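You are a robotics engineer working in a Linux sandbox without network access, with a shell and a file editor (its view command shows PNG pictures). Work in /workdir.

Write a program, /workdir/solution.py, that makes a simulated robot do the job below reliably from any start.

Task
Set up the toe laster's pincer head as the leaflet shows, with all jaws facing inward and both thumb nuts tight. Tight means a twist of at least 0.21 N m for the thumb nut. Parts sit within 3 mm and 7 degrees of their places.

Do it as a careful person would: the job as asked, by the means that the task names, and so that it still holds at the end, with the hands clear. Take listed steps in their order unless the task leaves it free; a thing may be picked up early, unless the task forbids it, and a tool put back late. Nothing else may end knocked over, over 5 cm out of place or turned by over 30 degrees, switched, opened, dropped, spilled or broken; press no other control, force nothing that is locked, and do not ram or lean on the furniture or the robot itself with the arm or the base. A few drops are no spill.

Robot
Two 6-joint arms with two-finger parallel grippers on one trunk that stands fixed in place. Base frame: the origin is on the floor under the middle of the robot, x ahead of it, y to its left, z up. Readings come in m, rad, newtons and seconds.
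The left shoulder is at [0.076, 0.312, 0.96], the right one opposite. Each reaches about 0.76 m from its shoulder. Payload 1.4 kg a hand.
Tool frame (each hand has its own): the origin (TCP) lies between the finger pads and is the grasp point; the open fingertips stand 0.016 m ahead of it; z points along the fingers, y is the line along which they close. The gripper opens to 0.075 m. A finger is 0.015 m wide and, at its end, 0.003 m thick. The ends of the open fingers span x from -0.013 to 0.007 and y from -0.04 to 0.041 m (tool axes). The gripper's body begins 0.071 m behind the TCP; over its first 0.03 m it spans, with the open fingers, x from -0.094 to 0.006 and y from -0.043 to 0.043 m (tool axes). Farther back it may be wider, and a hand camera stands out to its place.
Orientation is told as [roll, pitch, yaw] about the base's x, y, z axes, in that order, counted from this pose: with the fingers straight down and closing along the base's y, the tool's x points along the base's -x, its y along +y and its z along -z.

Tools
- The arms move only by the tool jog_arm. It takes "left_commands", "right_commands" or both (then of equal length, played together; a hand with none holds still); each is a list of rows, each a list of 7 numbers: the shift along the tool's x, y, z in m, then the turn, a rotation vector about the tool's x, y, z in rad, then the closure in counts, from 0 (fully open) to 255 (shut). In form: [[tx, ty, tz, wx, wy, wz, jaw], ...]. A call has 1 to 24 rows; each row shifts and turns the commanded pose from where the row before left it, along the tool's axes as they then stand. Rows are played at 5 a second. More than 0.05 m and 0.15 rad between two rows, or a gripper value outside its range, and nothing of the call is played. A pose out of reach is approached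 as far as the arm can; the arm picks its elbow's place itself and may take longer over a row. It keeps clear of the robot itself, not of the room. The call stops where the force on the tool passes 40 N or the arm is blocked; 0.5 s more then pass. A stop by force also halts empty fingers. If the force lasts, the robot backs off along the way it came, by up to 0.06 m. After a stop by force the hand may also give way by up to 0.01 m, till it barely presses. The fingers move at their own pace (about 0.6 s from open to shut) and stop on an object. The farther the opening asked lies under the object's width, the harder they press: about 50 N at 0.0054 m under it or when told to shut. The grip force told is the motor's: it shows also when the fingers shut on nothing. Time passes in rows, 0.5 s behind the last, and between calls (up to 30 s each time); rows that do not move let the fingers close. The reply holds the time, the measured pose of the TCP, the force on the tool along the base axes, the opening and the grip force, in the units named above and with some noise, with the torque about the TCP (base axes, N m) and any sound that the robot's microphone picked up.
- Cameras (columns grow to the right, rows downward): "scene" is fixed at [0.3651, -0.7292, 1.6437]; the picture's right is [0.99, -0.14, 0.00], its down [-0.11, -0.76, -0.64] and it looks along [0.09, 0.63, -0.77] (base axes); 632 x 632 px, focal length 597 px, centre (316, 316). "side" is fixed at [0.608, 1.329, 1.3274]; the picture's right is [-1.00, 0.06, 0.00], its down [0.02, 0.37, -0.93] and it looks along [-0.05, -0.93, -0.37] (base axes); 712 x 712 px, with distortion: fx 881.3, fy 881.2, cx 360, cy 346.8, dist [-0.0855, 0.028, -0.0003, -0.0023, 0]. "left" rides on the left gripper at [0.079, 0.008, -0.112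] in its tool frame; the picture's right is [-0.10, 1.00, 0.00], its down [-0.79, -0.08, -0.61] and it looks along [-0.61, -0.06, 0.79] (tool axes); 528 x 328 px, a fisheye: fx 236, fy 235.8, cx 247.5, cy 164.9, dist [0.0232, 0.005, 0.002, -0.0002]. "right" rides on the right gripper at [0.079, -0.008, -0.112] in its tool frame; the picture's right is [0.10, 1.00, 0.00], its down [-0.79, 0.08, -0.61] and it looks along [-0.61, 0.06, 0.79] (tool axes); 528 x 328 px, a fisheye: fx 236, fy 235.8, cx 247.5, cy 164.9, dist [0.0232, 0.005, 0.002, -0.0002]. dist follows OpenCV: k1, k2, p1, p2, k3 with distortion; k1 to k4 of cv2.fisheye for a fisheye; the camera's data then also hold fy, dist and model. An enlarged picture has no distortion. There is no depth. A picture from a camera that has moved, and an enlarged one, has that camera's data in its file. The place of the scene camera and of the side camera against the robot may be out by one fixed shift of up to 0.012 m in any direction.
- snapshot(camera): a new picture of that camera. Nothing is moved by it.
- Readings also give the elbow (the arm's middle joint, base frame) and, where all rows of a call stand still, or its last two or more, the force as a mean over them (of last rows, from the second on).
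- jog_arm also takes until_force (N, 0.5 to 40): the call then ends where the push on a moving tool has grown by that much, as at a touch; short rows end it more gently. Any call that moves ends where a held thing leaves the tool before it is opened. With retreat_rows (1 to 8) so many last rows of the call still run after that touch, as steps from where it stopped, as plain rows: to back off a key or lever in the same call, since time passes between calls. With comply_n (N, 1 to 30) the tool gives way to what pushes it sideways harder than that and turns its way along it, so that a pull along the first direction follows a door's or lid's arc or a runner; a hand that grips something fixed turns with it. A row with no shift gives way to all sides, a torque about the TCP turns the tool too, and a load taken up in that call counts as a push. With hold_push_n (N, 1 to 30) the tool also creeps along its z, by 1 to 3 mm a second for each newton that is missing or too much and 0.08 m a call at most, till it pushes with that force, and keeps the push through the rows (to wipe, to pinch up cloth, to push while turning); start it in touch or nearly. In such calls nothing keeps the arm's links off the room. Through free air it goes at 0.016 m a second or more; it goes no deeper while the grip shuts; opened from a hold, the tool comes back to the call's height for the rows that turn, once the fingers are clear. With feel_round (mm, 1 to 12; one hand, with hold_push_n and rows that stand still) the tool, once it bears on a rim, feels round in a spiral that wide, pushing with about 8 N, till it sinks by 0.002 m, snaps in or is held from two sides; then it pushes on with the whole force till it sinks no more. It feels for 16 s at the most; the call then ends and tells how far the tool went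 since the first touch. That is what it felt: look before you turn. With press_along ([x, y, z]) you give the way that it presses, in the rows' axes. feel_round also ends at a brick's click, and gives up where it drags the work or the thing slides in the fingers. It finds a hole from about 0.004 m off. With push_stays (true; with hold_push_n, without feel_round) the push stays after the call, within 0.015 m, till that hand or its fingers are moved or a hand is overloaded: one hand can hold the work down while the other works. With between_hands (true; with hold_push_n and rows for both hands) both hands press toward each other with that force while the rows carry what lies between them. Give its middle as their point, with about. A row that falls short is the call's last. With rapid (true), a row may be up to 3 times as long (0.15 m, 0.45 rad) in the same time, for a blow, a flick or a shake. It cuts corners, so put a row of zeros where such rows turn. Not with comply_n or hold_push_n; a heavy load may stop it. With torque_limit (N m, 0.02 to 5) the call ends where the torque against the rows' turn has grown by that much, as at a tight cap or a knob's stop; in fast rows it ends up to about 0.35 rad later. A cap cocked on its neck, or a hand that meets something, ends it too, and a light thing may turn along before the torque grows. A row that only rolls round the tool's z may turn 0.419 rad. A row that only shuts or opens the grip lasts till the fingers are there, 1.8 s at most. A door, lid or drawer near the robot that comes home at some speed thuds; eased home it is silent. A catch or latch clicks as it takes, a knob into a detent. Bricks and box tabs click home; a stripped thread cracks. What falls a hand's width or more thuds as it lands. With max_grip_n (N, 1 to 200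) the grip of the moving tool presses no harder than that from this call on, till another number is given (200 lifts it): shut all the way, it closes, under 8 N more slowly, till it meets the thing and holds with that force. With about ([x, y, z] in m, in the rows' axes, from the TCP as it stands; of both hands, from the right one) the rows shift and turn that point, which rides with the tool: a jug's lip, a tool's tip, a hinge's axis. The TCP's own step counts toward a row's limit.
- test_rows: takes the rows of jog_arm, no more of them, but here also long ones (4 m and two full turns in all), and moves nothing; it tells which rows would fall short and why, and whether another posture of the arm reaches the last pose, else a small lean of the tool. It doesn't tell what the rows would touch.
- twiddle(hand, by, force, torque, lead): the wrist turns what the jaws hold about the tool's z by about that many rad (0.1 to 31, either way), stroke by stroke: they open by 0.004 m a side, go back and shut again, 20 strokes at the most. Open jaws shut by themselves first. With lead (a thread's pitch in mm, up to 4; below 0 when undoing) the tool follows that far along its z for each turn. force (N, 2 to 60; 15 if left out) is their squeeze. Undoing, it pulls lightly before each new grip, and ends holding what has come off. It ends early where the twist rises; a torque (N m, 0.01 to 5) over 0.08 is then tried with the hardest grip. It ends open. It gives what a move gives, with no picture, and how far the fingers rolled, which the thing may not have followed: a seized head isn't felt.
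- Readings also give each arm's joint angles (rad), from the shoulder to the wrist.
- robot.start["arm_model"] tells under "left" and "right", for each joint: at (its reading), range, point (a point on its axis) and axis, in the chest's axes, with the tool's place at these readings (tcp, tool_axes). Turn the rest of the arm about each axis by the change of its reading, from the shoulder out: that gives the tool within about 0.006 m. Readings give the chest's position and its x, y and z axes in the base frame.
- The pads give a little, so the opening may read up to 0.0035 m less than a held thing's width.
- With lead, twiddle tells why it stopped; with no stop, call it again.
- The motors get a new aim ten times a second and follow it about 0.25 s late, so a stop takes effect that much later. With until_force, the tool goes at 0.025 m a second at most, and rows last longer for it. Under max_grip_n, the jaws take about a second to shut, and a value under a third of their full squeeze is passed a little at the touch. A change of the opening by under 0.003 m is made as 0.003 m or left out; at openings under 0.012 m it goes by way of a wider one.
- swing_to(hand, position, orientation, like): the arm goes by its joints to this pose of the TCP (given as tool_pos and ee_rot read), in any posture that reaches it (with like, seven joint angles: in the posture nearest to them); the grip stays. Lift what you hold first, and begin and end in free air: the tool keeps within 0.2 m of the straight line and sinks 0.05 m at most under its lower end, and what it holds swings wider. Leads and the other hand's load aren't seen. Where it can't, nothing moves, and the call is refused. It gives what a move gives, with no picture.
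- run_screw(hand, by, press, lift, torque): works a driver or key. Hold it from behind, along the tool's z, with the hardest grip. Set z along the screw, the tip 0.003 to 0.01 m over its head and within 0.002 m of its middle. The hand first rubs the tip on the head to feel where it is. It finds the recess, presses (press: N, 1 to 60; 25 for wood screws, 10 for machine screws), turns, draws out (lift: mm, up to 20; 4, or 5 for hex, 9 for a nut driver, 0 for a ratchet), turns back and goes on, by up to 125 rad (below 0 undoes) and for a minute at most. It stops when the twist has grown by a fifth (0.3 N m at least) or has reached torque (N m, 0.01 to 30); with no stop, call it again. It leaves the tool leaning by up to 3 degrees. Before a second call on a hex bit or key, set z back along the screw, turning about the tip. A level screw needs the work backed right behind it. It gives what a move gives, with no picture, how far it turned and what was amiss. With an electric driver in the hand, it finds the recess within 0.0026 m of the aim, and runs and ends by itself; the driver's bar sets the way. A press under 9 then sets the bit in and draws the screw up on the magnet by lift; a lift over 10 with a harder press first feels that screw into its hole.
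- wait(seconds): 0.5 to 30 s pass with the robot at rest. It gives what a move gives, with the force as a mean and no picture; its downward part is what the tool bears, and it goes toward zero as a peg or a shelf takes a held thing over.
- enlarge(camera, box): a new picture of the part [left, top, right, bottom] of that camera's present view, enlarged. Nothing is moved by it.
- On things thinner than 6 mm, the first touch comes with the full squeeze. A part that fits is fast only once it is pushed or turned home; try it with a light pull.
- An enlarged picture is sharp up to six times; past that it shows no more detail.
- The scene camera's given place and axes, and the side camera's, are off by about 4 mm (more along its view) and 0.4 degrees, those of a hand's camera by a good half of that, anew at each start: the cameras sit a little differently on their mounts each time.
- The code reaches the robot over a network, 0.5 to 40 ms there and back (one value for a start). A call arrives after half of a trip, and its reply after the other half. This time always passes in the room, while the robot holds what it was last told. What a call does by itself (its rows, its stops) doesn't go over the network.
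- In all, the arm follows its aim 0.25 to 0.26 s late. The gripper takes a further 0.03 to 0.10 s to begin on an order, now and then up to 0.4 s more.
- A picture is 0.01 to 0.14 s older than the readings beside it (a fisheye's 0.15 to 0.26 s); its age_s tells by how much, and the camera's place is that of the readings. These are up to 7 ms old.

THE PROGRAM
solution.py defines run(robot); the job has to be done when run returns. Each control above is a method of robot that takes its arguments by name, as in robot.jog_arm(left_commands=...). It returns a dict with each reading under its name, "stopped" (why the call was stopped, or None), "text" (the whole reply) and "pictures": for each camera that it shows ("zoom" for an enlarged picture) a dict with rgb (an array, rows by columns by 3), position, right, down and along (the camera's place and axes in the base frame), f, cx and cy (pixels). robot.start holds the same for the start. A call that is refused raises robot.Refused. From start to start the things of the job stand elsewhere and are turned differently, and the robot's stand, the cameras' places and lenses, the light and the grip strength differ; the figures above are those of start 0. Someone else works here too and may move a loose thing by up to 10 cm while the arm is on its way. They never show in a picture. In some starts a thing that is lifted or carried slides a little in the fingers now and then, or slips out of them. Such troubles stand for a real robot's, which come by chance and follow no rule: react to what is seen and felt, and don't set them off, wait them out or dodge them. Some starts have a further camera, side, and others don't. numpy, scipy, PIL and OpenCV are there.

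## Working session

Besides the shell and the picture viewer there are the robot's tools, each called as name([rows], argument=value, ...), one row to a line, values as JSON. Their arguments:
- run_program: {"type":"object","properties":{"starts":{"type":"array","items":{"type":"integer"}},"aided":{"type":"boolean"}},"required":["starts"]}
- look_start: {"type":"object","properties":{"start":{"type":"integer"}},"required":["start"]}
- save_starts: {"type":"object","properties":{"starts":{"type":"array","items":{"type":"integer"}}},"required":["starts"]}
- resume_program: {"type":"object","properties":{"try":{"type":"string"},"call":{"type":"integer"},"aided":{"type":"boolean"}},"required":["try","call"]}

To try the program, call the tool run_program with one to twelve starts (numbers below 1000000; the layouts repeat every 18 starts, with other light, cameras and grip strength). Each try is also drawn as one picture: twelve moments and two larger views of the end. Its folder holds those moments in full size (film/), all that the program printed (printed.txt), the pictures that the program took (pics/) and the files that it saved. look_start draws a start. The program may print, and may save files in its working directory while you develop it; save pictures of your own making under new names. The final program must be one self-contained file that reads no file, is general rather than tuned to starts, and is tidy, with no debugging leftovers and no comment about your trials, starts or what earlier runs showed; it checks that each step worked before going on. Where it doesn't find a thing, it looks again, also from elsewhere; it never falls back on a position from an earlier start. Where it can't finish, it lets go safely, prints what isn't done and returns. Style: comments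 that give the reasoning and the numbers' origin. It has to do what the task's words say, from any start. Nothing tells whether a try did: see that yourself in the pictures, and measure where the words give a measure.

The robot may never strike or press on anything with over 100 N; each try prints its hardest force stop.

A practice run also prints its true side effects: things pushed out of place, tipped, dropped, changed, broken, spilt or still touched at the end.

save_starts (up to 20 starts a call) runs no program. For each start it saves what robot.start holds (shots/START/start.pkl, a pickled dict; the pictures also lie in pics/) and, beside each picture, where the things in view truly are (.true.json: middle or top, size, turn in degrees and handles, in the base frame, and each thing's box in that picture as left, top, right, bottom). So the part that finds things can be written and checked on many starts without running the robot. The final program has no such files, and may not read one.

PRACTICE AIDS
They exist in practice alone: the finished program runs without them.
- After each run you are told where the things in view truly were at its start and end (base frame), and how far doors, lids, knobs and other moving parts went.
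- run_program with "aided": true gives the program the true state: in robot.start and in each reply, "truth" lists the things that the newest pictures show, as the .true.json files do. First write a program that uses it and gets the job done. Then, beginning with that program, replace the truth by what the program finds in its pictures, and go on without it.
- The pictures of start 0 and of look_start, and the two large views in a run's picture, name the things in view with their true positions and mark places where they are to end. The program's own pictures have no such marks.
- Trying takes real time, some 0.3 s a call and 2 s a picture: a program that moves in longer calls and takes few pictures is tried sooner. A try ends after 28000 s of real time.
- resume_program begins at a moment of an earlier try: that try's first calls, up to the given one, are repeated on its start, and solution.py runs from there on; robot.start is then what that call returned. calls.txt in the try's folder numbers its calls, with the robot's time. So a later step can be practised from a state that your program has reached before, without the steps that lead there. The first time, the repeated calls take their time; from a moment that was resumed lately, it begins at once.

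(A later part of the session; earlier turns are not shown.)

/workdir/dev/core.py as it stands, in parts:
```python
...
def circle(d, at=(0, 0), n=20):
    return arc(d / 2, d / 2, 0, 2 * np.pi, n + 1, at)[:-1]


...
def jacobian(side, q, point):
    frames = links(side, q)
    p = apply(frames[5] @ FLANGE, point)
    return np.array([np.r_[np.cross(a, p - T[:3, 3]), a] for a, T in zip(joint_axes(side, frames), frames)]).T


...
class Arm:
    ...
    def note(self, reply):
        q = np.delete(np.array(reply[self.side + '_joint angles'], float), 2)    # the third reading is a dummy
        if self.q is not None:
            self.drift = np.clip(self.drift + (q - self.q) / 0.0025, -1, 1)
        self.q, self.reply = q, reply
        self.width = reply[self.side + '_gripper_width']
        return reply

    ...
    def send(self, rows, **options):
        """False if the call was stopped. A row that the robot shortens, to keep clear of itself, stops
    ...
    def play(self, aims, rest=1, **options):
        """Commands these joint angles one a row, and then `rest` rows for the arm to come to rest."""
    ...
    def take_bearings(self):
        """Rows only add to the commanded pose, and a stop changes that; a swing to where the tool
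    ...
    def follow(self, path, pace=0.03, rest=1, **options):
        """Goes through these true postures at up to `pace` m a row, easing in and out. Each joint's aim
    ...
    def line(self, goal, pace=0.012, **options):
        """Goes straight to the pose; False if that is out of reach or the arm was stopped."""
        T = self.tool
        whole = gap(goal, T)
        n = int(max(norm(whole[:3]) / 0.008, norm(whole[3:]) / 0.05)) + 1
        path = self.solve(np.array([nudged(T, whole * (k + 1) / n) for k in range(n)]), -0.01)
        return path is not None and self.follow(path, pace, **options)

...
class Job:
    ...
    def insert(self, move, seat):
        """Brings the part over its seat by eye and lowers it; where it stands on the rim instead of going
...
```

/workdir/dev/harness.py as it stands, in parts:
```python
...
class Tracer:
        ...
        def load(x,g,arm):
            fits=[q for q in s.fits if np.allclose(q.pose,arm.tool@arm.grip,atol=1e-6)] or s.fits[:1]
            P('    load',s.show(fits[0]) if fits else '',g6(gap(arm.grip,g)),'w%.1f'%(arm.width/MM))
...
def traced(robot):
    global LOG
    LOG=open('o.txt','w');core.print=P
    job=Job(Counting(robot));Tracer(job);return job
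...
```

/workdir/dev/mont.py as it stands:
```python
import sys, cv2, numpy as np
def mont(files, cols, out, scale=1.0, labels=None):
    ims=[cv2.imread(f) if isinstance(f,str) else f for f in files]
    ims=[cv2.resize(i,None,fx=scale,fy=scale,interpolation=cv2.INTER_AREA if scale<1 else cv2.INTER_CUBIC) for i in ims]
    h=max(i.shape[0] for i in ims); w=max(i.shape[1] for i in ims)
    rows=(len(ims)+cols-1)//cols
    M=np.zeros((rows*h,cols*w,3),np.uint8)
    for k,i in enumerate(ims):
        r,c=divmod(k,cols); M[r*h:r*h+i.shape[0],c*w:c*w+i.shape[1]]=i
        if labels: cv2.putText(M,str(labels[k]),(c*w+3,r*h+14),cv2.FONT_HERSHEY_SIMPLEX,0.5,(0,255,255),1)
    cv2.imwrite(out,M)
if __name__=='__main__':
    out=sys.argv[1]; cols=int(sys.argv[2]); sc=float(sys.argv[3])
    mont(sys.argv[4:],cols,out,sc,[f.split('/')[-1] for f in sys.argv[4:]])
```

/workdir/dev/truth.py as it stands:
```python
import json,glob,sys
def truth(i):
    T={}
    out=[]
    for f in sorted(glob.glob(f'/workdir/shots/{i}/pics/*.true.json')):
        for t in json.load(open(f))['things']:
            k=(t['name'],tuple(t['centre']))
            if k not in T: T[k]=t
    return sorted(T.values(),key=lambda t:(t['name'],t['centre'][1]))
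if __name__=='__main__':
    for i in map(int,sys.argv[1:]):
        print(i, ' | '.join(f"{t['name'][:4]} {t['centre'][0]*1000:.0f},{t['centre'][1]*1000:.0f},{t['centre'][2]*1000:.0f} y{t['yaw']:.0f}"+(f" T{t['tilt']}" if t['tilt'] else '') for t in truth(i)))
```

```bash
cd /workdir/dev; cat harness.py probe_full.py build.py ed.py; cat ../solution.py; ls /workdir; ls /workdir/dev | head -100
```

```text
from util import *
import traceback,builtins
LOG=None
def P(*a,**k): builtins.print(*a,file=LOG,flush=True)
def f(v,n=1): return '['+' '.join(('%.'+str(n)+'f')%x for x in v)+']'
def g6(x): return f(np.r_[x[:3]/MM,x[3:]/DEG])
def pos(T): return f(T[:3,3]/MM,0)+'y%.0f'%(heading(T)/DEG)+('' if T[2,2]>.998 else 'T%.0f'%np.degrees(np.arccos(T[2,2].clip(-1,1))))
class Counting:
    def __init__(s,r): s.r=r;s.n=0;s.start=r.start;s.Refused=r.Refused;s.t=0
    def __getattr__(s,name):
        fn=getattr(s.r,name)
        def call(**k):
            s.n+=1;x=fn(**k);s.t=x.get('time',s.t)
            if x.get('stopped'): P('      STOP#%d'%s.n,name,x['stopped'][:150])
            for key in x:
                if 'out of reach' in key: P('      SHORT#%d'%s.n,key[:5],str(x[key])[:150])
            if 'sound' in x.get('text','').lower() or 'hear' in x.get('text','').lower(): P('      SOUND#%d'%s.n,[l for l in x['text'].split('\n') if 'sound' in l.lower() or 'hear' in l.lower()])
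            return x
        return call
class Tracer:
    """dev-only wrappers: log and draw what the job does"""
    def __init__(s,job):
        s.job=job;s.n=0;s.t0=time.time();w=job.world;r=job.robot;s.last=None
        def wrap(obj,name,after=None,before=None):
            o=getattr(obj,name)
            def fn(*a,**k):
                c=before(*a,**k) if before else None
                x=o(*a,**k)
                if after: after(x,c,*a,**k)
                return x
            setattr(obj,name,fn)
        s.wrap=wrap
        def judged(fit,c,view,kind,_,screens): fit.view,fit.screens=view,screens;s.fits.append(fit)
        s.fits=[];wrap(w,'judge',judged)
        def stamp(): return '#%d t%.0f r%.0f'%(r.n,r.t,time.time()-s.t0)
        def head(fit,c,view,shift,turn):
            if shift<5: s.last=(view,fit);P('    head m%.2f'%fit.match,fit.points,g6(gap(fit.pose,w.head.pose,HEAD.solid.middle)))
        wrap(w,'sight_head',head)
        def nearby(x,c,a):
            view,fit=s.last;img=draw(view,HEAD.solid,x,screens=w.screens(view,w.head))
            if a.load: draw(view,a.load.kind.solid,a.tool@a.grip,img,(0,0,255),screens=w.screens(view,a.load))
            P('     ',s.save(img))
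        wrap(job,'head_nearby',nearby)
        def sight(fit,c,cam,thing,*a,**k):
            if cam in job.arms or fit.score<.4: P('    sight',thing.kind.name,s.show(fit),g6(gap(fit.pose,thing.pose,thing.kind.solid.middle)))
        wrap(w,'sight',sight)
        def load(x,g,arm):
            fits=[q for q in s.fits if np.allclose(q.pose,arm.tool@arm.grip,atol=1e-6)] or s.fits[:1]
            P('    load',s.show(fits[0]) if fits else '',g6(gap(arm.grip,g)),'w%.1f'%(arm.width/MM))
        wrap(job,'sight_load',load,lambda arm:(s.fits.clear(),arm.grip)[1])
        def scanned(x,before,view):
            new=[t for t in w.things if t not in before];img=draw(view,HEAD.solid,w.head.pose)
            for t in w.things[1:]: draw(view,t.kind.solid,t.pose,img,(0,255,0) if t in new else (255,0,0),screens=w.screens(view,t))
            P('  scan',getattr(view.camera,'name',None) or view.camera.side,s.save(img),stamp(),'missing',[k.name for k in w.missing()])
            for t in new:
                fits=[q for q in s.fits if q.pose is t.pose];P('    +',t.kind.name,pos(t.pose),s.show(fits[0]) if fits and (view.camera in job.arms or fits[0].score<.5) else '')
        wrap(w,'scan',scanned,lambda view:(s.fits.clear(),list(w.things))[1])
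        def ways(m,c,things,seat,*a,**k):
            if m is None: return P('  NO WAY',seat.kind.name,stamp())
            tl=lambda T:np.degrees(np.arccos(-(T@m.grip)[2,2]))
            P('  way',m.thing.kind.name,m.arm.side,'held' if m.arm.load else pos(m.start),'cost %.1f tilt %.0f>%.0f'%(m.cost,tl(m.start),tl(m.end)),'w%.0f'%(m.width/MM),'seat' if m.last else 'stop '+pos(m.end),stamp())
        wrap(job,'ways',ways)
        wrap(job,'push',None,lambda m:P('  PUSH',m.thing.kind.name,m.arm.side,pos(m.thing.pose),'->',pos(m.end),'cost %.1f'%m.cost,'tool',pos(m.start),stamp()))
        wrap(job,'shed',None,lambda arm:P('  SHED',stamp()))
        o_ins=job.inspect
        def inspect(thing,seat,*a,**k):
            s.fits.clear()
            try: o_ins(thing,seat,*a,**k)
            finally:
                b=max(s.fits,key=lambda q:q.score,default=None)
                if b: P('   inspect',thing.kind.name,s.show(b),g6(gap(b.pose,w.head.pose@seat.pose,thing.kind.solid.middle)),stamp())
        job.inspect=inspect
        wrap(job,'gauge_arm',lambda x,c,arm:P('gauged',arm.side,x,pos(w.head.pose),stamp()))
        wrap(job,'find_fixtures',lambda x,c:P('fixtures',pos(w.head.pose),pos(w.leaflet.pose),[h[0] for h in job.homes.values()],stamp()))
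        wrap(job,'fill',None,lambda seat:P('FILL',seat.kind.name,stamp()))
        wrap(job,'prove_tight',lambda x,c,arm,*a:P('   prove',x,stamp()))
        for arm in job.arms: s.trace_arm(arm)
    def trace_arm(s,arm):
        for name in ('line','settle','sink'):
            def after(r,c,goal,*a,name=name,**k):
                pt=arm.grip[:3,3] if arm.load else (0,0,0)
                P('     ',name,'%.1f'%(r*1000) if name=='sink' else int(bool(r)),g6(gap(goal,arm.tool,pt)),'F',f(arm.reply[arm.side+'_force'],0))
            s.wrap(arm,name,after)
        def played(r,c,aims,rest=1,**k):
            if sys._getframe(2).f_code.co_name=='twist' or 'torque_limit' in k: P('       tz %.2f'%arm.reply[arm.side+'_torque'][2],len(aims),'w%.1f'%(arm.width/MM))
        s.wrap(arm,'play',played)
    def save(s,img):
        s.n+=1;cv2.imwrite('v%03d.jpg'%s.n,img);return 'v%03d'%s.n
    def show(s,fit):
        if not hasattr(fit,'view'): return 'nofit'
        return s.save(draw(fit.view,fit.kind.solid,fit.pose,screens=fit.screens))+' s%.2f m%.2f f%.2f n%d'%(fit.score,fit.match,fit.fill,fit.points)
def traced(robot):
    global LOG
    LOG=open('o.txt','w');core.print=P
    job=Job(Counting(robot));Tracer(job);return job
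def main(robot,prepare=None):
    job=traced(robot)
    try:
        if prepare: prepare(job)
        job.run()
    except Exception: P(traceback.format_exc())
    P('END #%d t%.0f'%(job.robot.n,job.robot.t))
import os
os.environ['OMP_NUM_THREADS']=os.environ['OPENBLAS_NUM_THREADS']='1'
import sys
sys.path.insert(0,'/workdir/dev')
from harness import *
def run(robot):
    main(robot)
import glob,sys
def build(out='/workdir/dev/core.py',extra=''):
    s=''.join(open(f).read() for f in sorted(glob.glob('/workdir/src/[a-z]_*.py')))
    open(out,'w').write(s+extra)
if __name__=='__main__':
    build()
    if len(sys.argv)>1 and sys.argv[1]=='final': build('/workdir/solution.py')
def sub(p,old,new):
    p='/workdir/src/'+p if '/' not in p else p
    s=open(p).read();assert s.count(old)>=1,(p,old);open(p,'w').write(s.replace(old,new))
def cut(p,a,b,new):
    """replace from the start of a up to (not including) b; b None = end of file"""
    p='/workdir/src/'+p if '/' not in p else p
    s=open(p).read();i=s.index(a);j=len(s) if b is None else s.index(b,i+1);open(p,'w').write(s[:i]+new+s[j:])
import os,sys
os.environ['OMP_NUM_THREADS']=os.environ['OPENBLAS_NUM_THREADS']='1'
sys.path.insert(0,'/workdir/dev')
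from harness import *
import harness
def run(robot):
    job=traced(robot);arm=job.arms[1]
    for q in ([-0.6,1.0,0.98,1.10,1.58,-0.49],[-0.6,.5,1.9,.7,1.58,-0.49]):
        q=np.array(q)-[0,.15,0,0,0,0]
        arm.follow(np.array([q]),0.04);harness.P('at',f(arm.q,2),f(arm.tool[:3,3],3))
        base=arm.aim.copy()
        for j3,j4 in ((0,0),(24,-29),(34,-37),(6,-9),(14,-28),(-10,0),(-14,0),(-18,0),(10,0),(14,0),(18,0),(-18,20),(-8,10),(18,-20),(8,-10)):
            aim=base+np.array([0,0,j3,j4,0,0])/1000;out=[]
            arm.play([aim],0);out.append(f((arm.q-base)[1:4]*1000,0))
            for k in range(3): arm.rest();out.append(f((arm.q-base)[1:4]*1000,0))
            harness.P(j3,j4,*out)
dev
pics
runs
shots
solution.py
src
start0
view
__pycache__
build.py
cal
cal1.py
cal2.py
cal3.py
cal_007_start3.pkl
cal_007_start5.pkl
cal_007_start8.pkl
core.py
ed.py
emu.py
fit_head.py
fit_head2.py
fit_parts.py
geom_old.py
gtest.py
gtest2.py
gtest3.py
hard.py
harness.py
head_fit.pkl
head_fit2.pkl
heads.pkl
leaflets.pkl
lib0.py
mont.py
mos
mv.py
plan_test.py
probe_full.py
rect.py
refit.py
showlog.py
survey_test.py
t.py
topview.py
truth.py
util.py
vis0.py
```

```bash
cd /workdir/runs; ls -d * | tail -12; cat 032_start6/o.txt; sed -n 1,12p 032_start6/calls.txt | cut -c1-400
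```

```text
025_start49
025_start52
025_start53
026_start3
026_start5
027_start13
027_start6
028_start13
029_start13
030_start13
031_start6
032_start6
at [-0.60 0.83 0.98 1.09 1.58 -0.49] [0.446 -0.590 0.891]
0 0 [-21 19 5] [-21 19 5] [-21 19 5] [-21 19 5]
24 -29 [-7 30 -29] [-7 30 -29] [-7 30 -29] [-7 30 -29]
34 -37 [-5 33 -36] [-5 33 -34] [-5 35 -34] [-5 35 -36]
6 -9 [-7 21 -22] [-7 21 -22] [-7 21 -22] [-7 21 -22]
14 -28 [-5 10 -25] [-5 14 -29] [-5 14 -29] [-5 14 -29]
-10 0 [-5 14 -15] [-5 14 -16] [-5 14 -15] [-5 12 -15]
-14 0 [-5 -11 -4] [-5 -11 -4] [-5 -11 -4] [-5 -11 -4]
-18 0 [-3 -18 -4] [-3 -9 -6] [-3 -9 -6] [-3 -9 -6]
10 0 [-3 5 -4] [-3 10 -4] [-3 10 -4] [-3 10 -4]
14 0 [-2 26 -8] [-2 26 -8] [-2 26 -8] [-2 26 -8]
18 0 [-3 26 -8] [-2 26 -8] [-2 26 -8] [-2 26 -8]
-18 20 [-3 -12 17] [-3 -12 17] [-3 -12 17] [-3 -12 17]
-8 10 [-3 -12 15] [-3 -12 15] [-3 -14 15] [-3 -14 15]
18 -20 [-2 2 -8] [-2 2 -8] [-2 2 -8] [-2 3 -8]
8 -10 [-2 3 -8] [-2 3 -8] [-2 3 -8] [-2 3 -8]
at [-0.61 0.35 1.89 0.70 1.58 -0.49] [0.333 -0.515 0.860]
0 0 [16 -7 9] [16 -7 9] [16 -5 9] [14 -5 9]
24 -29 [16 9 -10] [16 9 -10] [16 11 -10] [14 11 -10]
34 -37 [14 23 -21] [14 23 -21] [14 23 -21] [14 25 -21]
6 -9 [14 14 -12] [14 14 -12] [14 14 -12] [14 14 -12]
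14 -28 [14 13 -22] [14 13 -22] [14 13 -22] [14 13 -22]
-10 0 [12 6 -10] [12 4 -10] [12 4 -10] [12 2 -10]
-14 0 [12 -8 -5] [12 -8 -5] [12 -8 -5] [12 -8 -5]
-18 0 [12 -17 -0] [12 -17 -0] [12 -17 -0] [12 -17 -0]
10 0 [12 -7 -0] [12 -1 -0] [12 -1 -0] [12 -1 -0]
14 0 [12 9 2] [12 9 2] [12 9 2] [12 9 2]
18 0 [10 13 2] [10 13 2] [10 13 2] [10 13 2]
-18 20 [9 -5 14] [9 -7 13] [9 -7 13] [9 -7 13]
-8 10 [9 -7 13] [9 -7 13] [9 -7 13] [9 -7 13]
18 -20 [9 6 -7] [9 6 -7] [9 6 -7] [9 6 -7]
8 -10 [9 6 -5] [9 6 -5] [9 6 -5] [9 6 -5]
1 2.6 s jog_arm
2 3.3 s jog_arm
3 4.3 s wait
4 5.4 s wait
5 6.4 s wait
6 7.1 s jog_arm
7 8.1 s wait
8 9.1 s wait
9 10.2 s wait
10 10.9 s jog_arm
11 11.9 s wait
12 12.9 s wait
```

```bash
cd /workdir/src; cat g_world.py
```

```text
# ================================================================ seeing the bench

class FixedCamera:
    def __init__(self, robot, name):
        self.robot, self.name, self.lens = robot, name, robot.start['pictures'][name]
        self.pose = told_pose(self.lens)
        self.bench_colour, self.bench_samples = None, []

    def whole(self):
        h, w = self.lens['rgb'].shape[:2]
        return self.enlarged([0, 0, w, h])

    def look(self, point, radius):
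        c, lens = apply(inv(self.pose), point), self.lens
        xy = c[:2] / max(c[2], 0.01)
        u, v = [lens['cx'], lens['cy']] + lens['f'] * xy * (1 + lens.get('dist', [0])[0] * xy @ xy)
        box = box_around(u, v, lens['f'] * radius / norm(c), lens)
        return box and self.enlarged(box)

    def enlarged(self, box):
        view = View(self.robot.enlarge(camera=self.name, box=box)['pictures']['zoom'], self.pose)
        view.camera = self
        return view


BENCH_CELLS = np.mgrid[0.16:0.8:0.025, -0.7:0.71:0.025, BENCH + 0.012:1].reshape(3, -1).T
UNKNOWN = BENCH + 0.085     # no loose part is taller: the height to keep to while some are not found
ON_BENCH = leeway([20, 20, 0.7], [0.3, 0.3, 20])    # a thing that rests on the bench can only slide and turn
IN_SOCKET = leeway(1.5, 1.5)
FOUND = 0.45        # the score at which a thing counts as found where nothing was known of it
SURE = 0.22         # the score that bears it out where it was expected


class World:
    """What is known of the things on the bench, and the ways to find out more."""

    def __init__(self, robot):
        self.arms = [Arm(robot, side) for side in MIRROR]
        self.cameras = [FixedCamera(robot, name) for name in ('scene', 'side') if name in robot.start['pictures']]
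        self.seats = leaflet_steps()
        self.things, self.head, self.leaflet = [], None, None
        self.leads = []     # (colour, place, weight): where a thing was last, or a patch that no shape has fitted
        self.unseen = np.ones(len(BENCH_CELLS))
        self.trodden = []   # where things have stood: there is bench between them

    def missing(self):
        wanted = [seat.kind for seat in self.seats] + [HOLDER] * 2
        return [kind for kind in dict.fromkeys(wanted) if sum(t.kind is kind for t in self.things) < wanted.count(kind)]

    def forget(self, thing):
        self.things.remove(thing)
        self.leads.append((thing.kind.colour, np.r_[thing.middle[:2], BENCH + 0.015], 2))
        self.unseen = np.maximum(self.unseen, 0.1 + ramp(norm((BENCH_CELLS - thing.middle)[:, :2]), 0.25, 0.08))

    def ground(self):
        """The outline of what is surely bench."""
        self.trodden = np.vstack([*self.trodden] + [apply(T, solid.corners)[:, :2] for solid, T in self.solids()])
        self.trodden = self.trodden[ConvexHull(self.trodden).vertices]
        return self.trodden

    def solids(self, but=None):
        held = [arm.load for arm in self.arms]
        return [(t.kind.solid, t.pose) for t in self.things if t is not but and t not in held]

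    def screens(self, view, but=None):
        """All known solids that show in the picture."""
        solids = self.solids(but) + [(TRUNK, np.eye(4))]
        for arm in self.arms:
            solids += arm.hand(arm.tool) if view.camera is arm else arm.body(arm.joints)
            if arm.load not in (None, but):
                solids.append((arm.load.kind.solid, arm.tool @ arm.grip))
        eye, axis = view.pose[:3, 3], view.rays(view.size / 2)
        field = np.arccos((view.rays(view.size * [[0, 0], [0, 1], [1, 0], [1, 1]]) @ axis).min())

        def shows(solid, T):
            to = apply(T, solid.middle) - eye
            return norm(to) < solid.radius or np.arccos(unit(to) @ axis) < field + np.arcsin(solid.radius / norm(to))
        return [pair for pair in solids if shows(*pair)]

    def learn_bench_colour(self, view):
        """From the bare bench round the head."""
        P = apply(self.head.pose, np.mgrid[-0.2:0.15:0.015, -0.45:0.45:0.015, 0:1].reshape(3, -1).T)
        P = P[view.within(view.project(P))]
        P = P[~hidden(P + MM * EZ, view.pose[:3, 3], self.screens(view))]
        u, v = view.project(P).astype(int).T
        view.camera.bench_samples += list(np.log(view.soft[v, u] + 8))
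        if view.camera.bench_samples:
            view.camera.bench_colour = np.median(view.camera.bench_samples, 0)

    @staticmethod
    def paint(view, colour):
        """How much each pixel has the colour. Exposure, shade and glare differ from place to place, so
        pixels are told against the bench within some 50 mm of them."""
        if not view.paints:
            tone = np.log(view.soft + 8) - view.camera.bench_colour.astype(np.float32)
            r, g, b = np.moveaxis(tone[4::8, 4::8], -1, 0)
            bench = np.exp(-0.5 * (((r - g) / 0.06) ** 2 + ((g - b) / 0.06) ** 2 + (g / 0.4) ** 2))
            spread = min(0.05 * view.scale(view.on_level(view.size / 2, BENCH)) / 8, 25)
            near = cv2.GaussianBlur(np.dstack([r * bench, g * bench, b * bench, bench]), (0, 0), spread)
            r, g, b = np.moveaxis(tone - cv2.resize(near[..., :3] / (near[..., 3:] + 0.01), tuple(view.size)), -1, 0)
            view.paints['tones'] = r - g, g - b, g
        if colour not in view.paints:
            view.paints[colour] = COLOURS[colour](*view.paints['tones']).astype(np.float32)
        return view.paints[colour]

    def judge(self, view, kind, fit, screens):
        """Scores a fit from 0 to 1 by its edges, by the colour within it, and by the lack of it round it."""
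        middle, eye = apply(fit.pose, kind.solid.middle), view.pose[:3, 3]
        shape = view.silhouette(kind.solid, fit.pose, painted_only=True)
        width = max(3, int(4 * MM * view.scale(middle)))
        rim = cv2.dilate(shape.astype(np.uint8), np.ones((2 * width + 1,) * 2, np.uint8)) > view.silhouette(kind.solid, fit.pose)
        shares = []
        for mask in (shape, rim):
            v, u = np.nonzero(mask)
            v, u = v[::len(v) // 300 + 1], u[::len(u) // 300 + 1]
            seen = ~hidden(eye + view.rays(np.c_[u, v]) * norm(middle - eye), eye, screens)
            shares.append(self.paint(view, kind.colour)[v, u][seen].sum() / (seen.sum() + 10))
        fit.kind, fit.fill = kind, shares[0] - shares[1]
        fit.score = fit.match * fit.points / (fit.points + 15) * (0.35 + 0.65 * ramp(fit.fill, 0, 0.6))
        return fit

    def spot(self, view, kind, poses, reach, but=None, prior=ON_BENCH, keep=4):
        """The best fit of the kind in the picture, within `reach` mm of any of these poses."""
        screens, fits = self.screens(view, but), [Fit(poses[0])]
        for T in search(view, kind.solid, poses, reach, self.paint(view, kind.colour), screens, keep):
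            fits.append(self.judge(view, kind, refine([view], kind.solid, T, prior, screens, reach=4), screens))
        return max(fits, key=lambda fit: fit.score)

    # ---- the fixtures

    def find_head(self, camera):
        """Its blue paint gives it away: no other patch of that size on the bench has it."""
        view = camera.whole()
        r, g, b = np.moveaxis(np.log(view.soft + 4), -1, 0)
        blue = (ramp(b - r, 0.3, 0.6) * ramp(b - g, 0.1, 0.25)).astype(np.float32)
        grid = np.moveaxis(np.mgrid[0.15:0.9:0.005, -0.6:0.6:0.005, 0:1][..., 0], 0, -1) + (BENCH + 0.012) * EZ
        uv = view.project(grid).astype(np.float32)
        share = cv2.blur(cv2.remap(blue, uv[..., 0], uv[..., 1], cv2.INTER_LINEAR), (52, 52))
        at = grid[np.unravel_index(share.argmax(), share.shape)] * [1, 1, 0] + BENCH * EZ
        screens = self.screens(view)
        poses = search(view, HEAD.solid, [frame(rot_z(a * DEG), at) for a in range(-30, 31, 5)], 60, blue, screens, 2)
        return max([refine([view], HEAD.solid, T, leeway([20, 20, 5], [0.5, 0.5, 5]), screens, 10) for T in poses]
                   + [Fit(frame(None, at))], key=lambda fit: fit.match)

    def sight_head(self, view, shift, turn):
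        """The head as this picture has it, taken to be within so many mm and degrees of where it is known."""
        screens, T = self.screens(view, self.head), self.head.pose
        poses = [T]
        if shift > 5:
            eye, axis = view.pose[:3, 3], view.pose[:3, 2]
            rolls = np.arange(-(turn // 2), turn // 2 + 1) * 2 * DEG
            poses = search(view, HEAD.solid, [nudged(T, np.r_[0, 0, 0, axis * a], eye) for a in rolls], shift,
                           None, screens, 2, on_level=False) or poses
            poses = [refine([view], HEAD.solid, P, leeway(shift, turn), screens, 14).pose for P in poses]
        return max((refine([view], HEAD.solid, P, leeway(shift, turn), screens, 3) for P in poses), key=lambda fit: fit.match)

    def anchor(self, camera):
        """Sets a fixed camera's place right by the head, so that it and the arms agree."""
        view = camera.look(self.head.middle, 0.2)
        fit = view and self.sight_head(view, 20, 0.5)
        if fit and fit.match > 0.35:
            camera.pose = self.head.pose @ inv(fit.pose) @ camera.pose
        self.learn_bench_colour(camera.whole())

    def sight_leaflet(self, camera):
        """It stands somewhere behind the head and faces the robot. Tells whether this camera sees it."""
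        view, best = camera.whole(), Fit(np.eye(4))
        self.learn_bench_colour(view)
        if camera.bench_colour is None:
            return False
        screens = self.screens(view, self.leaflet)
        poses = [self.head.pose @ level(x, 0, 0, turn) for x in (200, 330) for turn in range(-24, 25, 4)]
        for T in search(view, LEAFLET.solid, poses, 200, self.paint(view, 'white'), screens):
            for reach in (25, 8):
                fit = refine([view], LEAFLET.solid, T, leeway([40, 40, 4], [0.5, 0.5, 5]), screens, reach)
                T = fit.pose
            best = max(best, self.judge(view, LEAFLET, fit, screens), key=lambda fit: fit.score)
        if best.score > FOUND:
            self.leaflet.pose = best.pose
        return best.score > FOUND

    # ---- loose things

    def sight(self, camera, thing, all_turns=False):
        """The thing as that camera has it, if it is about where it was known to be. all_turns: it may also
        have been taken for turned otherwise, as a pincer's front for its back."""
        kind = thing.kind
        view = camera.look(thing.middle, kind.solid.radius + 0.02)
        if view is None:
            return Fit(thing.pose)

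        def turned(turns):
            return [nudged(thing.pose, np.r_[0, 0, 0, 0, 0, a * DEG], thing.middle) for a in turns]
        prior = leeway([20, 20, 2.5], [1, 1, 20]) if abs(thing.pose[2, 2]) > 0.995 else leeway(4, 4)
        fit = self.spot(view, kind, turned((0, -7, 7)), 14, thing, prior)
        if len(kind.alike) > 2:
            fit.pose = fit.pose @ level(0, 0, 0, heading(inv(fit.pose) @ thing.pose) / DEG)
        elif all_turns:
            other = self.spot(view, kind, turned(range(20, 341, 10)), 14, thing, prior)
            fit = other if other.score > 1.1 * fit.score else fit
        return fit

    def in_plain_view(self, camera, thing):
        """Would most of the thing show to that fixed camera, if it were there?"""
        view = camera.look(thing.middle, thing.kind.solid.radius + 0.02)
        counts = [len(view.edge_points(thing.kind.solid, thing.pose, screens)[0]) for screens in (self.screens(view, thing), ())] if view else [0, 0]
        return counts[0] > 0.7 * counts[1]

    def patches(self, view, kinds):
        """Pixels in the middle of the patches that could be one of these kinds, the likeliest first."""
        colour = kinds[0].colour
        paint = self.paint(view, colour).copy()
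        if colour == 'wood':
            paint = np.maximum(paint, 0.6 * self.paint(view, 'black'))     # a holder is half hidden by its pincers
        familiar = self.paint(view, 'bench') > 0.5
        for solid, T in self.screens(view):
            mask, known = view.silhouette(solid, T), COLOUR_OF.get(solid)
            familiar |= mask & (known is not None)
            # The robot and the leaflet have all kinds of colours; grey steel passes for cream or wood.
            if known in (None, 'white', colour) or (known == 'blue' and colour == 'wood'):
                paint[cv2.dilate(mask.astype(np.uint8), np.ones((5, 5), np.uint8)) > 0] = 0
        solid_paint = cv2.morphologyEx((paint > 0.4).astype(np.uint8), cv2.MORPH_OPEN, np.ones((3, 3), np.uint8))
        count, labels, stats, middles = cv2.connectedComponentsWithStats(solid_paint)
        strength = np.bincount(labels.ravel(), paint.ravel(), count) / stats[:, 4].clip(1)
        ranked = []
        for k in range(1, count):
            at = view.on_level(middles[k], BENCH + 0.015)
            area = stats[k, 4] / view.scale(at) ** 2
            likeness = strength[k] * max(min(area / kind.patch_area, kind.patch_area / area) for kind in kinds)
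            # The floor and the next bench have such colours too; this bench is told by what lies round the patch.
            ring = np.round(middles[k] + arc(1, 1, 0, 6, 24) * (np.sqrt(stats[k, 4]) + 0.015 * view.scale(at))).astype(int)
            ring = ring[view.within(ring, 0)]
            if likeness > 0.06 and 0.12 < at[0] < 0.9 and abs(at[1]) < 0.8 and familiar[ring[:, 1], ring[:, 0]].sum() > 7:
                ranked.append((likeness, middles[k]))
        return [uv for _, uv in sorted(ranked, key=lambda pair: -pair[0])]

    def identify(self, view, kind, poses, ray, relief, prior, keep):
        """The best fit of a kind whose colour lies on that line of sight. Each of the poses is slid along
        that line till it rests on what is there."""
        if not len(poses):
            return Fit(np.eye(4))
        poses, skin = np.array(poses), kind.solid.skin(7)
        line = view.pose[:3, 3] + np.arange(0.05, 3, 0.002)[:, None] * ray
        poses[:, :3, 3] = line[np.argmax(relief.over(line) < 0.012)] - poses[:, :3, :3] @ kind.patch_middle
        for _ in range(3):
            gaps = np.percentile(relief.over(apply(poses, skin)), 2, axis=1)
            poses[:, :3, 3] -= gaps[:, None] * ray / ray[2]
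        return self.spot(view, kind, list(poses), 4 + 600 * kind.solid.radius, prior=prior, keep=keep)

    def could_rest(self, fit):
        """Does it lie on something, and if it is not flat on the bench, is there something to lean on?"""
        P, relief = apply(fit.pose, fit.kind.solid.skin(4)), Relief(self.solids())
        lowest = np.percentile(relief.over(P), 1)
        flat = max(T[2, :3] @ fit.pose[2, :3] for T in fit.kind.rests) > np.cos(7 * DEG) and abs(P[:, 2].min() - BENCH) < 4 * MM
        return flat or (-12 * MM < lowest < 4 * MM and not Relief(self.solids(), 0).clear(P, (6, 5)) and P[:, 2].min() < UNKNOWN + 0.02)

    def examine(self, view, kinds, ray):
        """Which of the kinds lies on that line of sight, and how? Most things stand upright on the bench.
        Only a hand camera is near enough to tell the height of one that doesn't, by its size."""
        bench, relief, loose = Relief([]), Relief(self.solids()), leeway(6, 10)
        trials = [(lambda kind: kind.turned(kind.rests[:1], 6 if kind.solid.radius > 0.07 else 15), bench, ON_BENCH, 5),
                  (lambda kind: kind.turned(kind.rests[1:], 6 if kind.solid.radius > 0.07 else 15), bench, ON_BENCH, 5)]
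        if view.camera in self.arms:
            trials += [(lambda kind: kind.turned(kind.rests, 15), relief, loose, 6), (lambda kind: kind.askew, relief, loose, 16)]
        best = Fit(np.eye(4))
        for poses, ground, prior, keep in trials:
            for kind in kinds if best.score < 0.62 else ():
                fit = self.identify(view, kind, poses(kind), ray, ground, prior, keep)
                if prior is loose and fit.score:
                    fit = self.spot(view, kind, [fit.pose], 1, prior=loose)
                # Freedom to tilt makes any fit a little better, so it has to win clearly.
                if fit.score > best.score * (1.1 if prior is loose else 1) and self.could_rest(fit):
                    best = fit
        return best

    def scan(self, view):
        """Looks closely at the patches in the picture that have the colour of a missing thing."""
        for colour in ('wood', 'green', 'cream', 'red', 'yellow', 'black'):
            if colour == 'black':
                self.scan_holders(view.camera)
            tried = []
            # From afar, a black patch is best taken for a pincer in a holder while one of those is missing.
            while len(tried) < 3 and not (colour == 'black' and HOLDER in self.missing() and view.camera not in self.arms):
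                kinds = [kind for kind in self.missing() if kind.colour == colour]
                patches = [uv for uv in (kinds and self.patches(view, kinds)) if all(norm(uv - t) > 4 for t in tried)]
                if not patches:
                    break
                at = view.on_level(patches[0], BENCH + 0.015)
                close = view.camera.look(at, 1.5 * max(kind.solid.radius for kind in kinds) + 0.01)
                fit = self.examine(close, kinds, view.rays(patches[0])) if close else Fit(np.eye(4))
                if fit.score > FOUND and (view.camera in self.arms or fit.pose[2, 2] > 0.99 or fit.kind is PLATE):
                    self.things.append(Thing(fit.kind, fit.pose))
                else:
                    tried.append(patches[0])
                    self.leads.append((colour, at, 0.3 + 3 * fit.score))
        shown = view.within(view.project(BENCH_CELLS), 20) & ~hidden(BENCH_CELLS, view.pose[:3, 3], self.screens(view))
        self.unseen[shown] *= 0.2

    def likeliest_place(self):
        """Where to look next for what is missing: at a lead, or on bench that no picture has shown."""
        colours = [kind.colour for kind in self.missing()]
        self.leads = sorted((lead for lead in self.leads if lead[0] in colours), key=lambda lead: lead[2])
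        # Parts are laid out round the head, where the arms reach.
        reach = np.min([norm((BENCH_CELLS - shoulder(side))[:, :2]) for side in MIRROR], 0)
        odds = self.unseen * ramp(reach, 0.72, 0.55) * (Relief(self.solids()).over(BENCH_CELLS) > 0)
        odds *= ramp(norm(BENCH_CELLS - self.head.middle), 0.62, 0.2)
        around = np.exp(-norm(BENCH_CELLS[:, None] - BENCH_CELLS) ** 2 / 0.06 ** 2) @ odds * (odds > 0.3 * odds.max())
        if self.leads and self.leads[-1][2] > min(around.max() / 4, 0.9):
            at = self.leads[-1][1]
            self.leads = [lead for lead in self.leads if norm(lead[1] - at) > 0.05]
            return at
        self.unseen[around.argmax()] *= 0.2
        return BENCH_CELLS[around.argmax()]

    def scan_holders(self, camera):
        """The side pincers stand in a row, one behind the other, so their patches tell little; their
        shape is tried all along the holders' middle lines."""
        for holder in [t for t in self.things if t.kind is HOLDER]:
            view = SIDE in self.missing() and camera.look(holder.middle + 0.03 * EZ, 0.11)
            while view and SIDE in self.missing():
                poses = [holder.pose @ level(0, y, IN_HOLDER, turn) for y in range(-80, 81, 5) for turn in (0, 180)]
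                poses = [T for T in poses if all(norm((t.pose - T)[:2, 3]) > 0.025 for t in self.things if t.kind is SIDE)]
                fit = self.spot(view, SIDE, poses, 2, prior=IN_SOCKET, keep=6)
                if fit.score < 0.9 * FOUND:
                    break
                self.things.append(Thing(SIDE, fit.pose))
```

```bash
cd /workdir/dev && python3 build.py && cat > ../solution.py <<'EOF'
import os,sys
os.environ['OMP_NUM_THREADS']=os.environ['OPENBLAS_NUM_THREADS']='1'
sys.path.insert(0,'/workdir/dev')
from harness import *
import harness,pickle
def run(robot):
    job=traced(robot);arm=job.arms[1];rng=np.random.default_rng(1);D=[]
    def rec(tag,pi):
        r=arm.reply;D.append(dict(tag=tag,p=pi,aim=arm.aim.copy(),q=arm.q.copy(),F=np.array(r['right_force']),M=np.array(r['right_torque']),t=r['time'],pos=np.array(r['right_tool_pos']),rot=np.array(r['right_ee_rot'])))
    arm.take_bearings()
    for pi,q in enumerate(([-0.6,.85,0.98,1.10,1.58,-0.49],[-0.6,.35,1.9,.7,1.58,-0.49],[-0.6,.6,1.2,1.0,1.0,0.4])):
        q=np.array(q)
        arm.follow(np.array([q]),0.04);arm.lost=True;arm.take_bearings();rec('at',pi)
        arm.note(job.robot.wait(seconds=1));rec('wait',pi)
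        base=arm.aim.copy()
        for k in range(45):
            aim=arm.aim.copy();m=rng.random(6)<(.3 if k%3 else .8);m[rng.integers(1,4)]=True
            step=rng.choice([-1,1],6)*rng.choice([3,6,12,24],6)/1000
            step=np.where(abs(aim+step-base)>.04,-step,step)
            arm.play([aim+step*m],0);rec('step',pi)
            arm.note(job.robot.wait(seconds=1));rec('wait',pi)
            if k%3==0:
                arm.send([[0]*6+[arm.jaw]]*4);rec('zeros',pi)
    pickle.dump(D,open('D.pkl','wb'))
EOF
```

```text
(no output)
```

run_program(starts=[6], aided=true)

```text
start 6: the program ran to its end; ended at 379 s after 325 calls; force stops 0; side effects: none; picture: runs/033_start6/film.png
truly, at the start (base frame, m): toe pincer middle [0.431, -0.367, 0.777], turned -175.0 degrees; corner pincer middle [0.62, 0.032, 0.777], turned -117.0 degrees; corner pincer middle [0.521, -0.361, 0.777], turned -93.0 degrees; side pincer middle [0.342, 0.239, 0.783], turned -75.0 degrees; side pincer middle [0.33, -0.369, 0.783], turned -93.0 degrees; side pincer middle [0.365, 0.15, 0.783], turned -75.0 degrees; side pincer middle [0.377, 0.106, 0.783], turned -75.0 degrees; insole pad middle [0.469, 0.011, 0.75], turned 88.0 degrees; last guide middle [0.429, -0.617, 0.759], turned -88.0 degrees; wiper plate middle [0.6, 0.178, 0.745], turned -173.0 degrees; wiper plate middle [0.522, -0.498, 0.745], turned 88.0 degrees; thumb nut middle [0.687, -0.097, 0.748], turned -123.0 degrees; thumb nut middle [0.341, -0.141, 0.748], turned -38.0 degrees; pincer holder middle [0.332, -0.425, 0.75], turned -93.0 degrees; pincer holder middle [0.364, 0.174, 0.75], turned -75.0 degrees
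truly, at the end (base frame, m): toe pincer middle [0.431, -0.367, 0.777], turned -175.0 degrees; corner pincer middle [0.62, 0.032, 0.777], turned -117.0 degrees; corner pincer middle [0.521, -0.361, 0.777], turned -93.0 degrees; side pincer middle [0.342, 0.239, 0.783], turned -75.0 degrees; side pincer middle [0.33, -0.369, 0.783], turned -93.0 degrees; side pincer middle [0.365, 0.15, 0.783], turned -75.0 degrees; side pincer middle [0.377, 0.106, 0.783], turned -75.0 degrees; insole pad middle [0.469, 0.011, 0.75], turned 88.0 degrees; last guide middle [0.429, -0.617, 0.759], turned -88.0 degrees; wiper plate middle [0.6, 0.178, 0.745], turned -173.0 degrees; wiper plate middle [0.522, -0.498, 0.745], turned 88.0 degrees; thumb nut middle [0.687, -0.097, 0.748], turned -123.0 degrees; thumb nut middle [0.341, -0.141, 0.748], turned -38.0 degrees; pincer holder middle [0.332, -0.425, 0.75], turned -93.0 degrees; pincer holder middle [0.364, 0.174, 0.75], turned -75.0 degrees
```

```bash
cd /workdir/dev && cat > steps.py <<'EOF'
from util import *
import pickle,matplotlib
matplotlib.use('Agg');import matplotlib.pyplot as plt
D=pickle.load(open(sys.argv[1],'rb'))
fig,ax=plt.subplots(3,6,figsize=(20,10))
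for p in range(3):
    d=[x for x in D if x['p']==p and x['tag'] in('wait','zeros')]
    e=np.array([x['aim']-x['q'] for x in d])*1000
    tau=np.array([jacobian('right',x['q'],(0,0,0)).T@np.r_[x['F'],x['M']] for x in d])
    for j in range(6):
        ax[p,j].plot(e[:,j],tau[:,j],'.');ax[p,j].set_title('p%d j%d'%(p,j+1));ax[p,j].grid()
plt.tight_layout();plt.savefig('/workdir/view/s.png',dpi=70)
EOF
python3 -c "import matplotlib" && python3 steps.py ../runs/033_start6/D.pkl; head -20 util.py
```

```text
import sys,pickle,json,glob,time,os
sys.path.insert(0,'/workdir/dev')
import core
from core import *
from mont import mont
np.set_printoptions(precision=3,suppress=True,linewidth=170)
def draw(v,S,T,img=None,col=(0,255,0),z=1,screens=(),gamma=0.75):
    if img is None: img=cv2.resize((255*(v.rgb[...,::-1]/255.)**gamma).astype(np.uint8),None,fx=z,fy=z,interpolation=cv2.INTER_CUBIC)
    P,uv,n,_=v.edge_points(S,T,screens)
    for p in (uv+0.5)*z-0.5: cv2.circle(img,tuple(int(round(x*16)) for x in p),12,col,-1,cv2.LINE_AA,4)
    return img
def loadcam(f):
    c=json.load(open(f+'.json'));c['rgb']=cv2.imread(f+'.png')[...,::-1].copy();return c
def start(i): return pickle.load(open(f'/workdir/shots/{i}/start.pkl','rb'))
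from truth import truth
def truth_pose(t):
    c=np.array(t['centre']);c[2]=t['foot_top_z'][0];T=frame(rot_z(t['yaw']*DEG),c);name=t['name']
    if name=='pincer holder': return T@level(0,0,0,-90)
    if 'pincer' in name: return T@level(0,0,0,-90)@level(-4.8,0,0)
    if name=='leaflet': return T@level(0,0,0,90)@level(-96.5,0,0)Traceback (most recent call last):
  File "<string>", line 1, in <module>
    import matplotlib
ModuleNotFoundError: No module named 'matplotlib'
```

```bash
cd /workdir/dev && cat > plot.py <<'EOF'
import numpy as np,cv2
def panel(series,title='',w=330,h=300,lines=False):
    img=np.full((h,w,3),255,np.uint8);X=np.concatenate([s[0] for s in series]);Y=np.concatenate([s[1] for s in series])
    x0,x1,y0,y1=X.min(),X.max()+1e-9,Y.min(),Y.max()+1e-9
    px=lambda x,y:(int(35+(x-x0)/(x1-x0)*(w-45)),int(h-20-(y-y0)/(y1-y0)*(h-45)))
    if x0<0<x1: cv2.line(img,px(0,y0),px(0,y1),(200,200,200))
    if y0<0<y1: cv2.line(img,px(x0,0),px(x1,0),(200,200,200))
    for s,c in zip(series,[(200,0,0),(0,0,220),(0,150,0),(0,0,0)]):
        p=[px(x,y) for x,y in zip(*s)]
        for a in p: cv2.circle(img,a,2,c,-1)
        if lines: cv2.polylines(img,[np.array(p)],False,c)
    T=lambda t,p:cv2.putText(img,t,p,0,.4,(0,0,0),1,cv2.LINE_AA)
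    T(title,(60,12));T('%.3g'%x0,(30,h-4));T('%.3g'%x1,(w-40,h-4));T('%.2g'%y0,(0,h-20));T('%.2g'%y1,(0,28))
    return img
def grid(rows,f='/workdir/view/s.png'): cv2.imwrite(f,np.vstack([np.hstack(r) for r in rows]))
EOF
cat > steps.py <<'EOF'
from util import *
from plot import *
D=pickle.load(open(sys.argv[1],'rb'));rows=[]
for p in range(3):
    d=[x for x in D if x['p']==p and x['tag'] in('wait','zeros')]
    e=np.array([x['aim']-x['q'] for x in d])*1000
    tau=np.array([jacobian('right',x['q'],(0,0,0)).T@np.r_[x['F'],x['M']] for x in d])
    rows.append([panel([(e[:,j],tau[:,j])],'p%d j%d'%(p,j+1),260,240) for j in range(6)])
grid(rows)
EOF
python3 steps.py ../runs/033_start6/D.pkl
```

```text
(no output)
```

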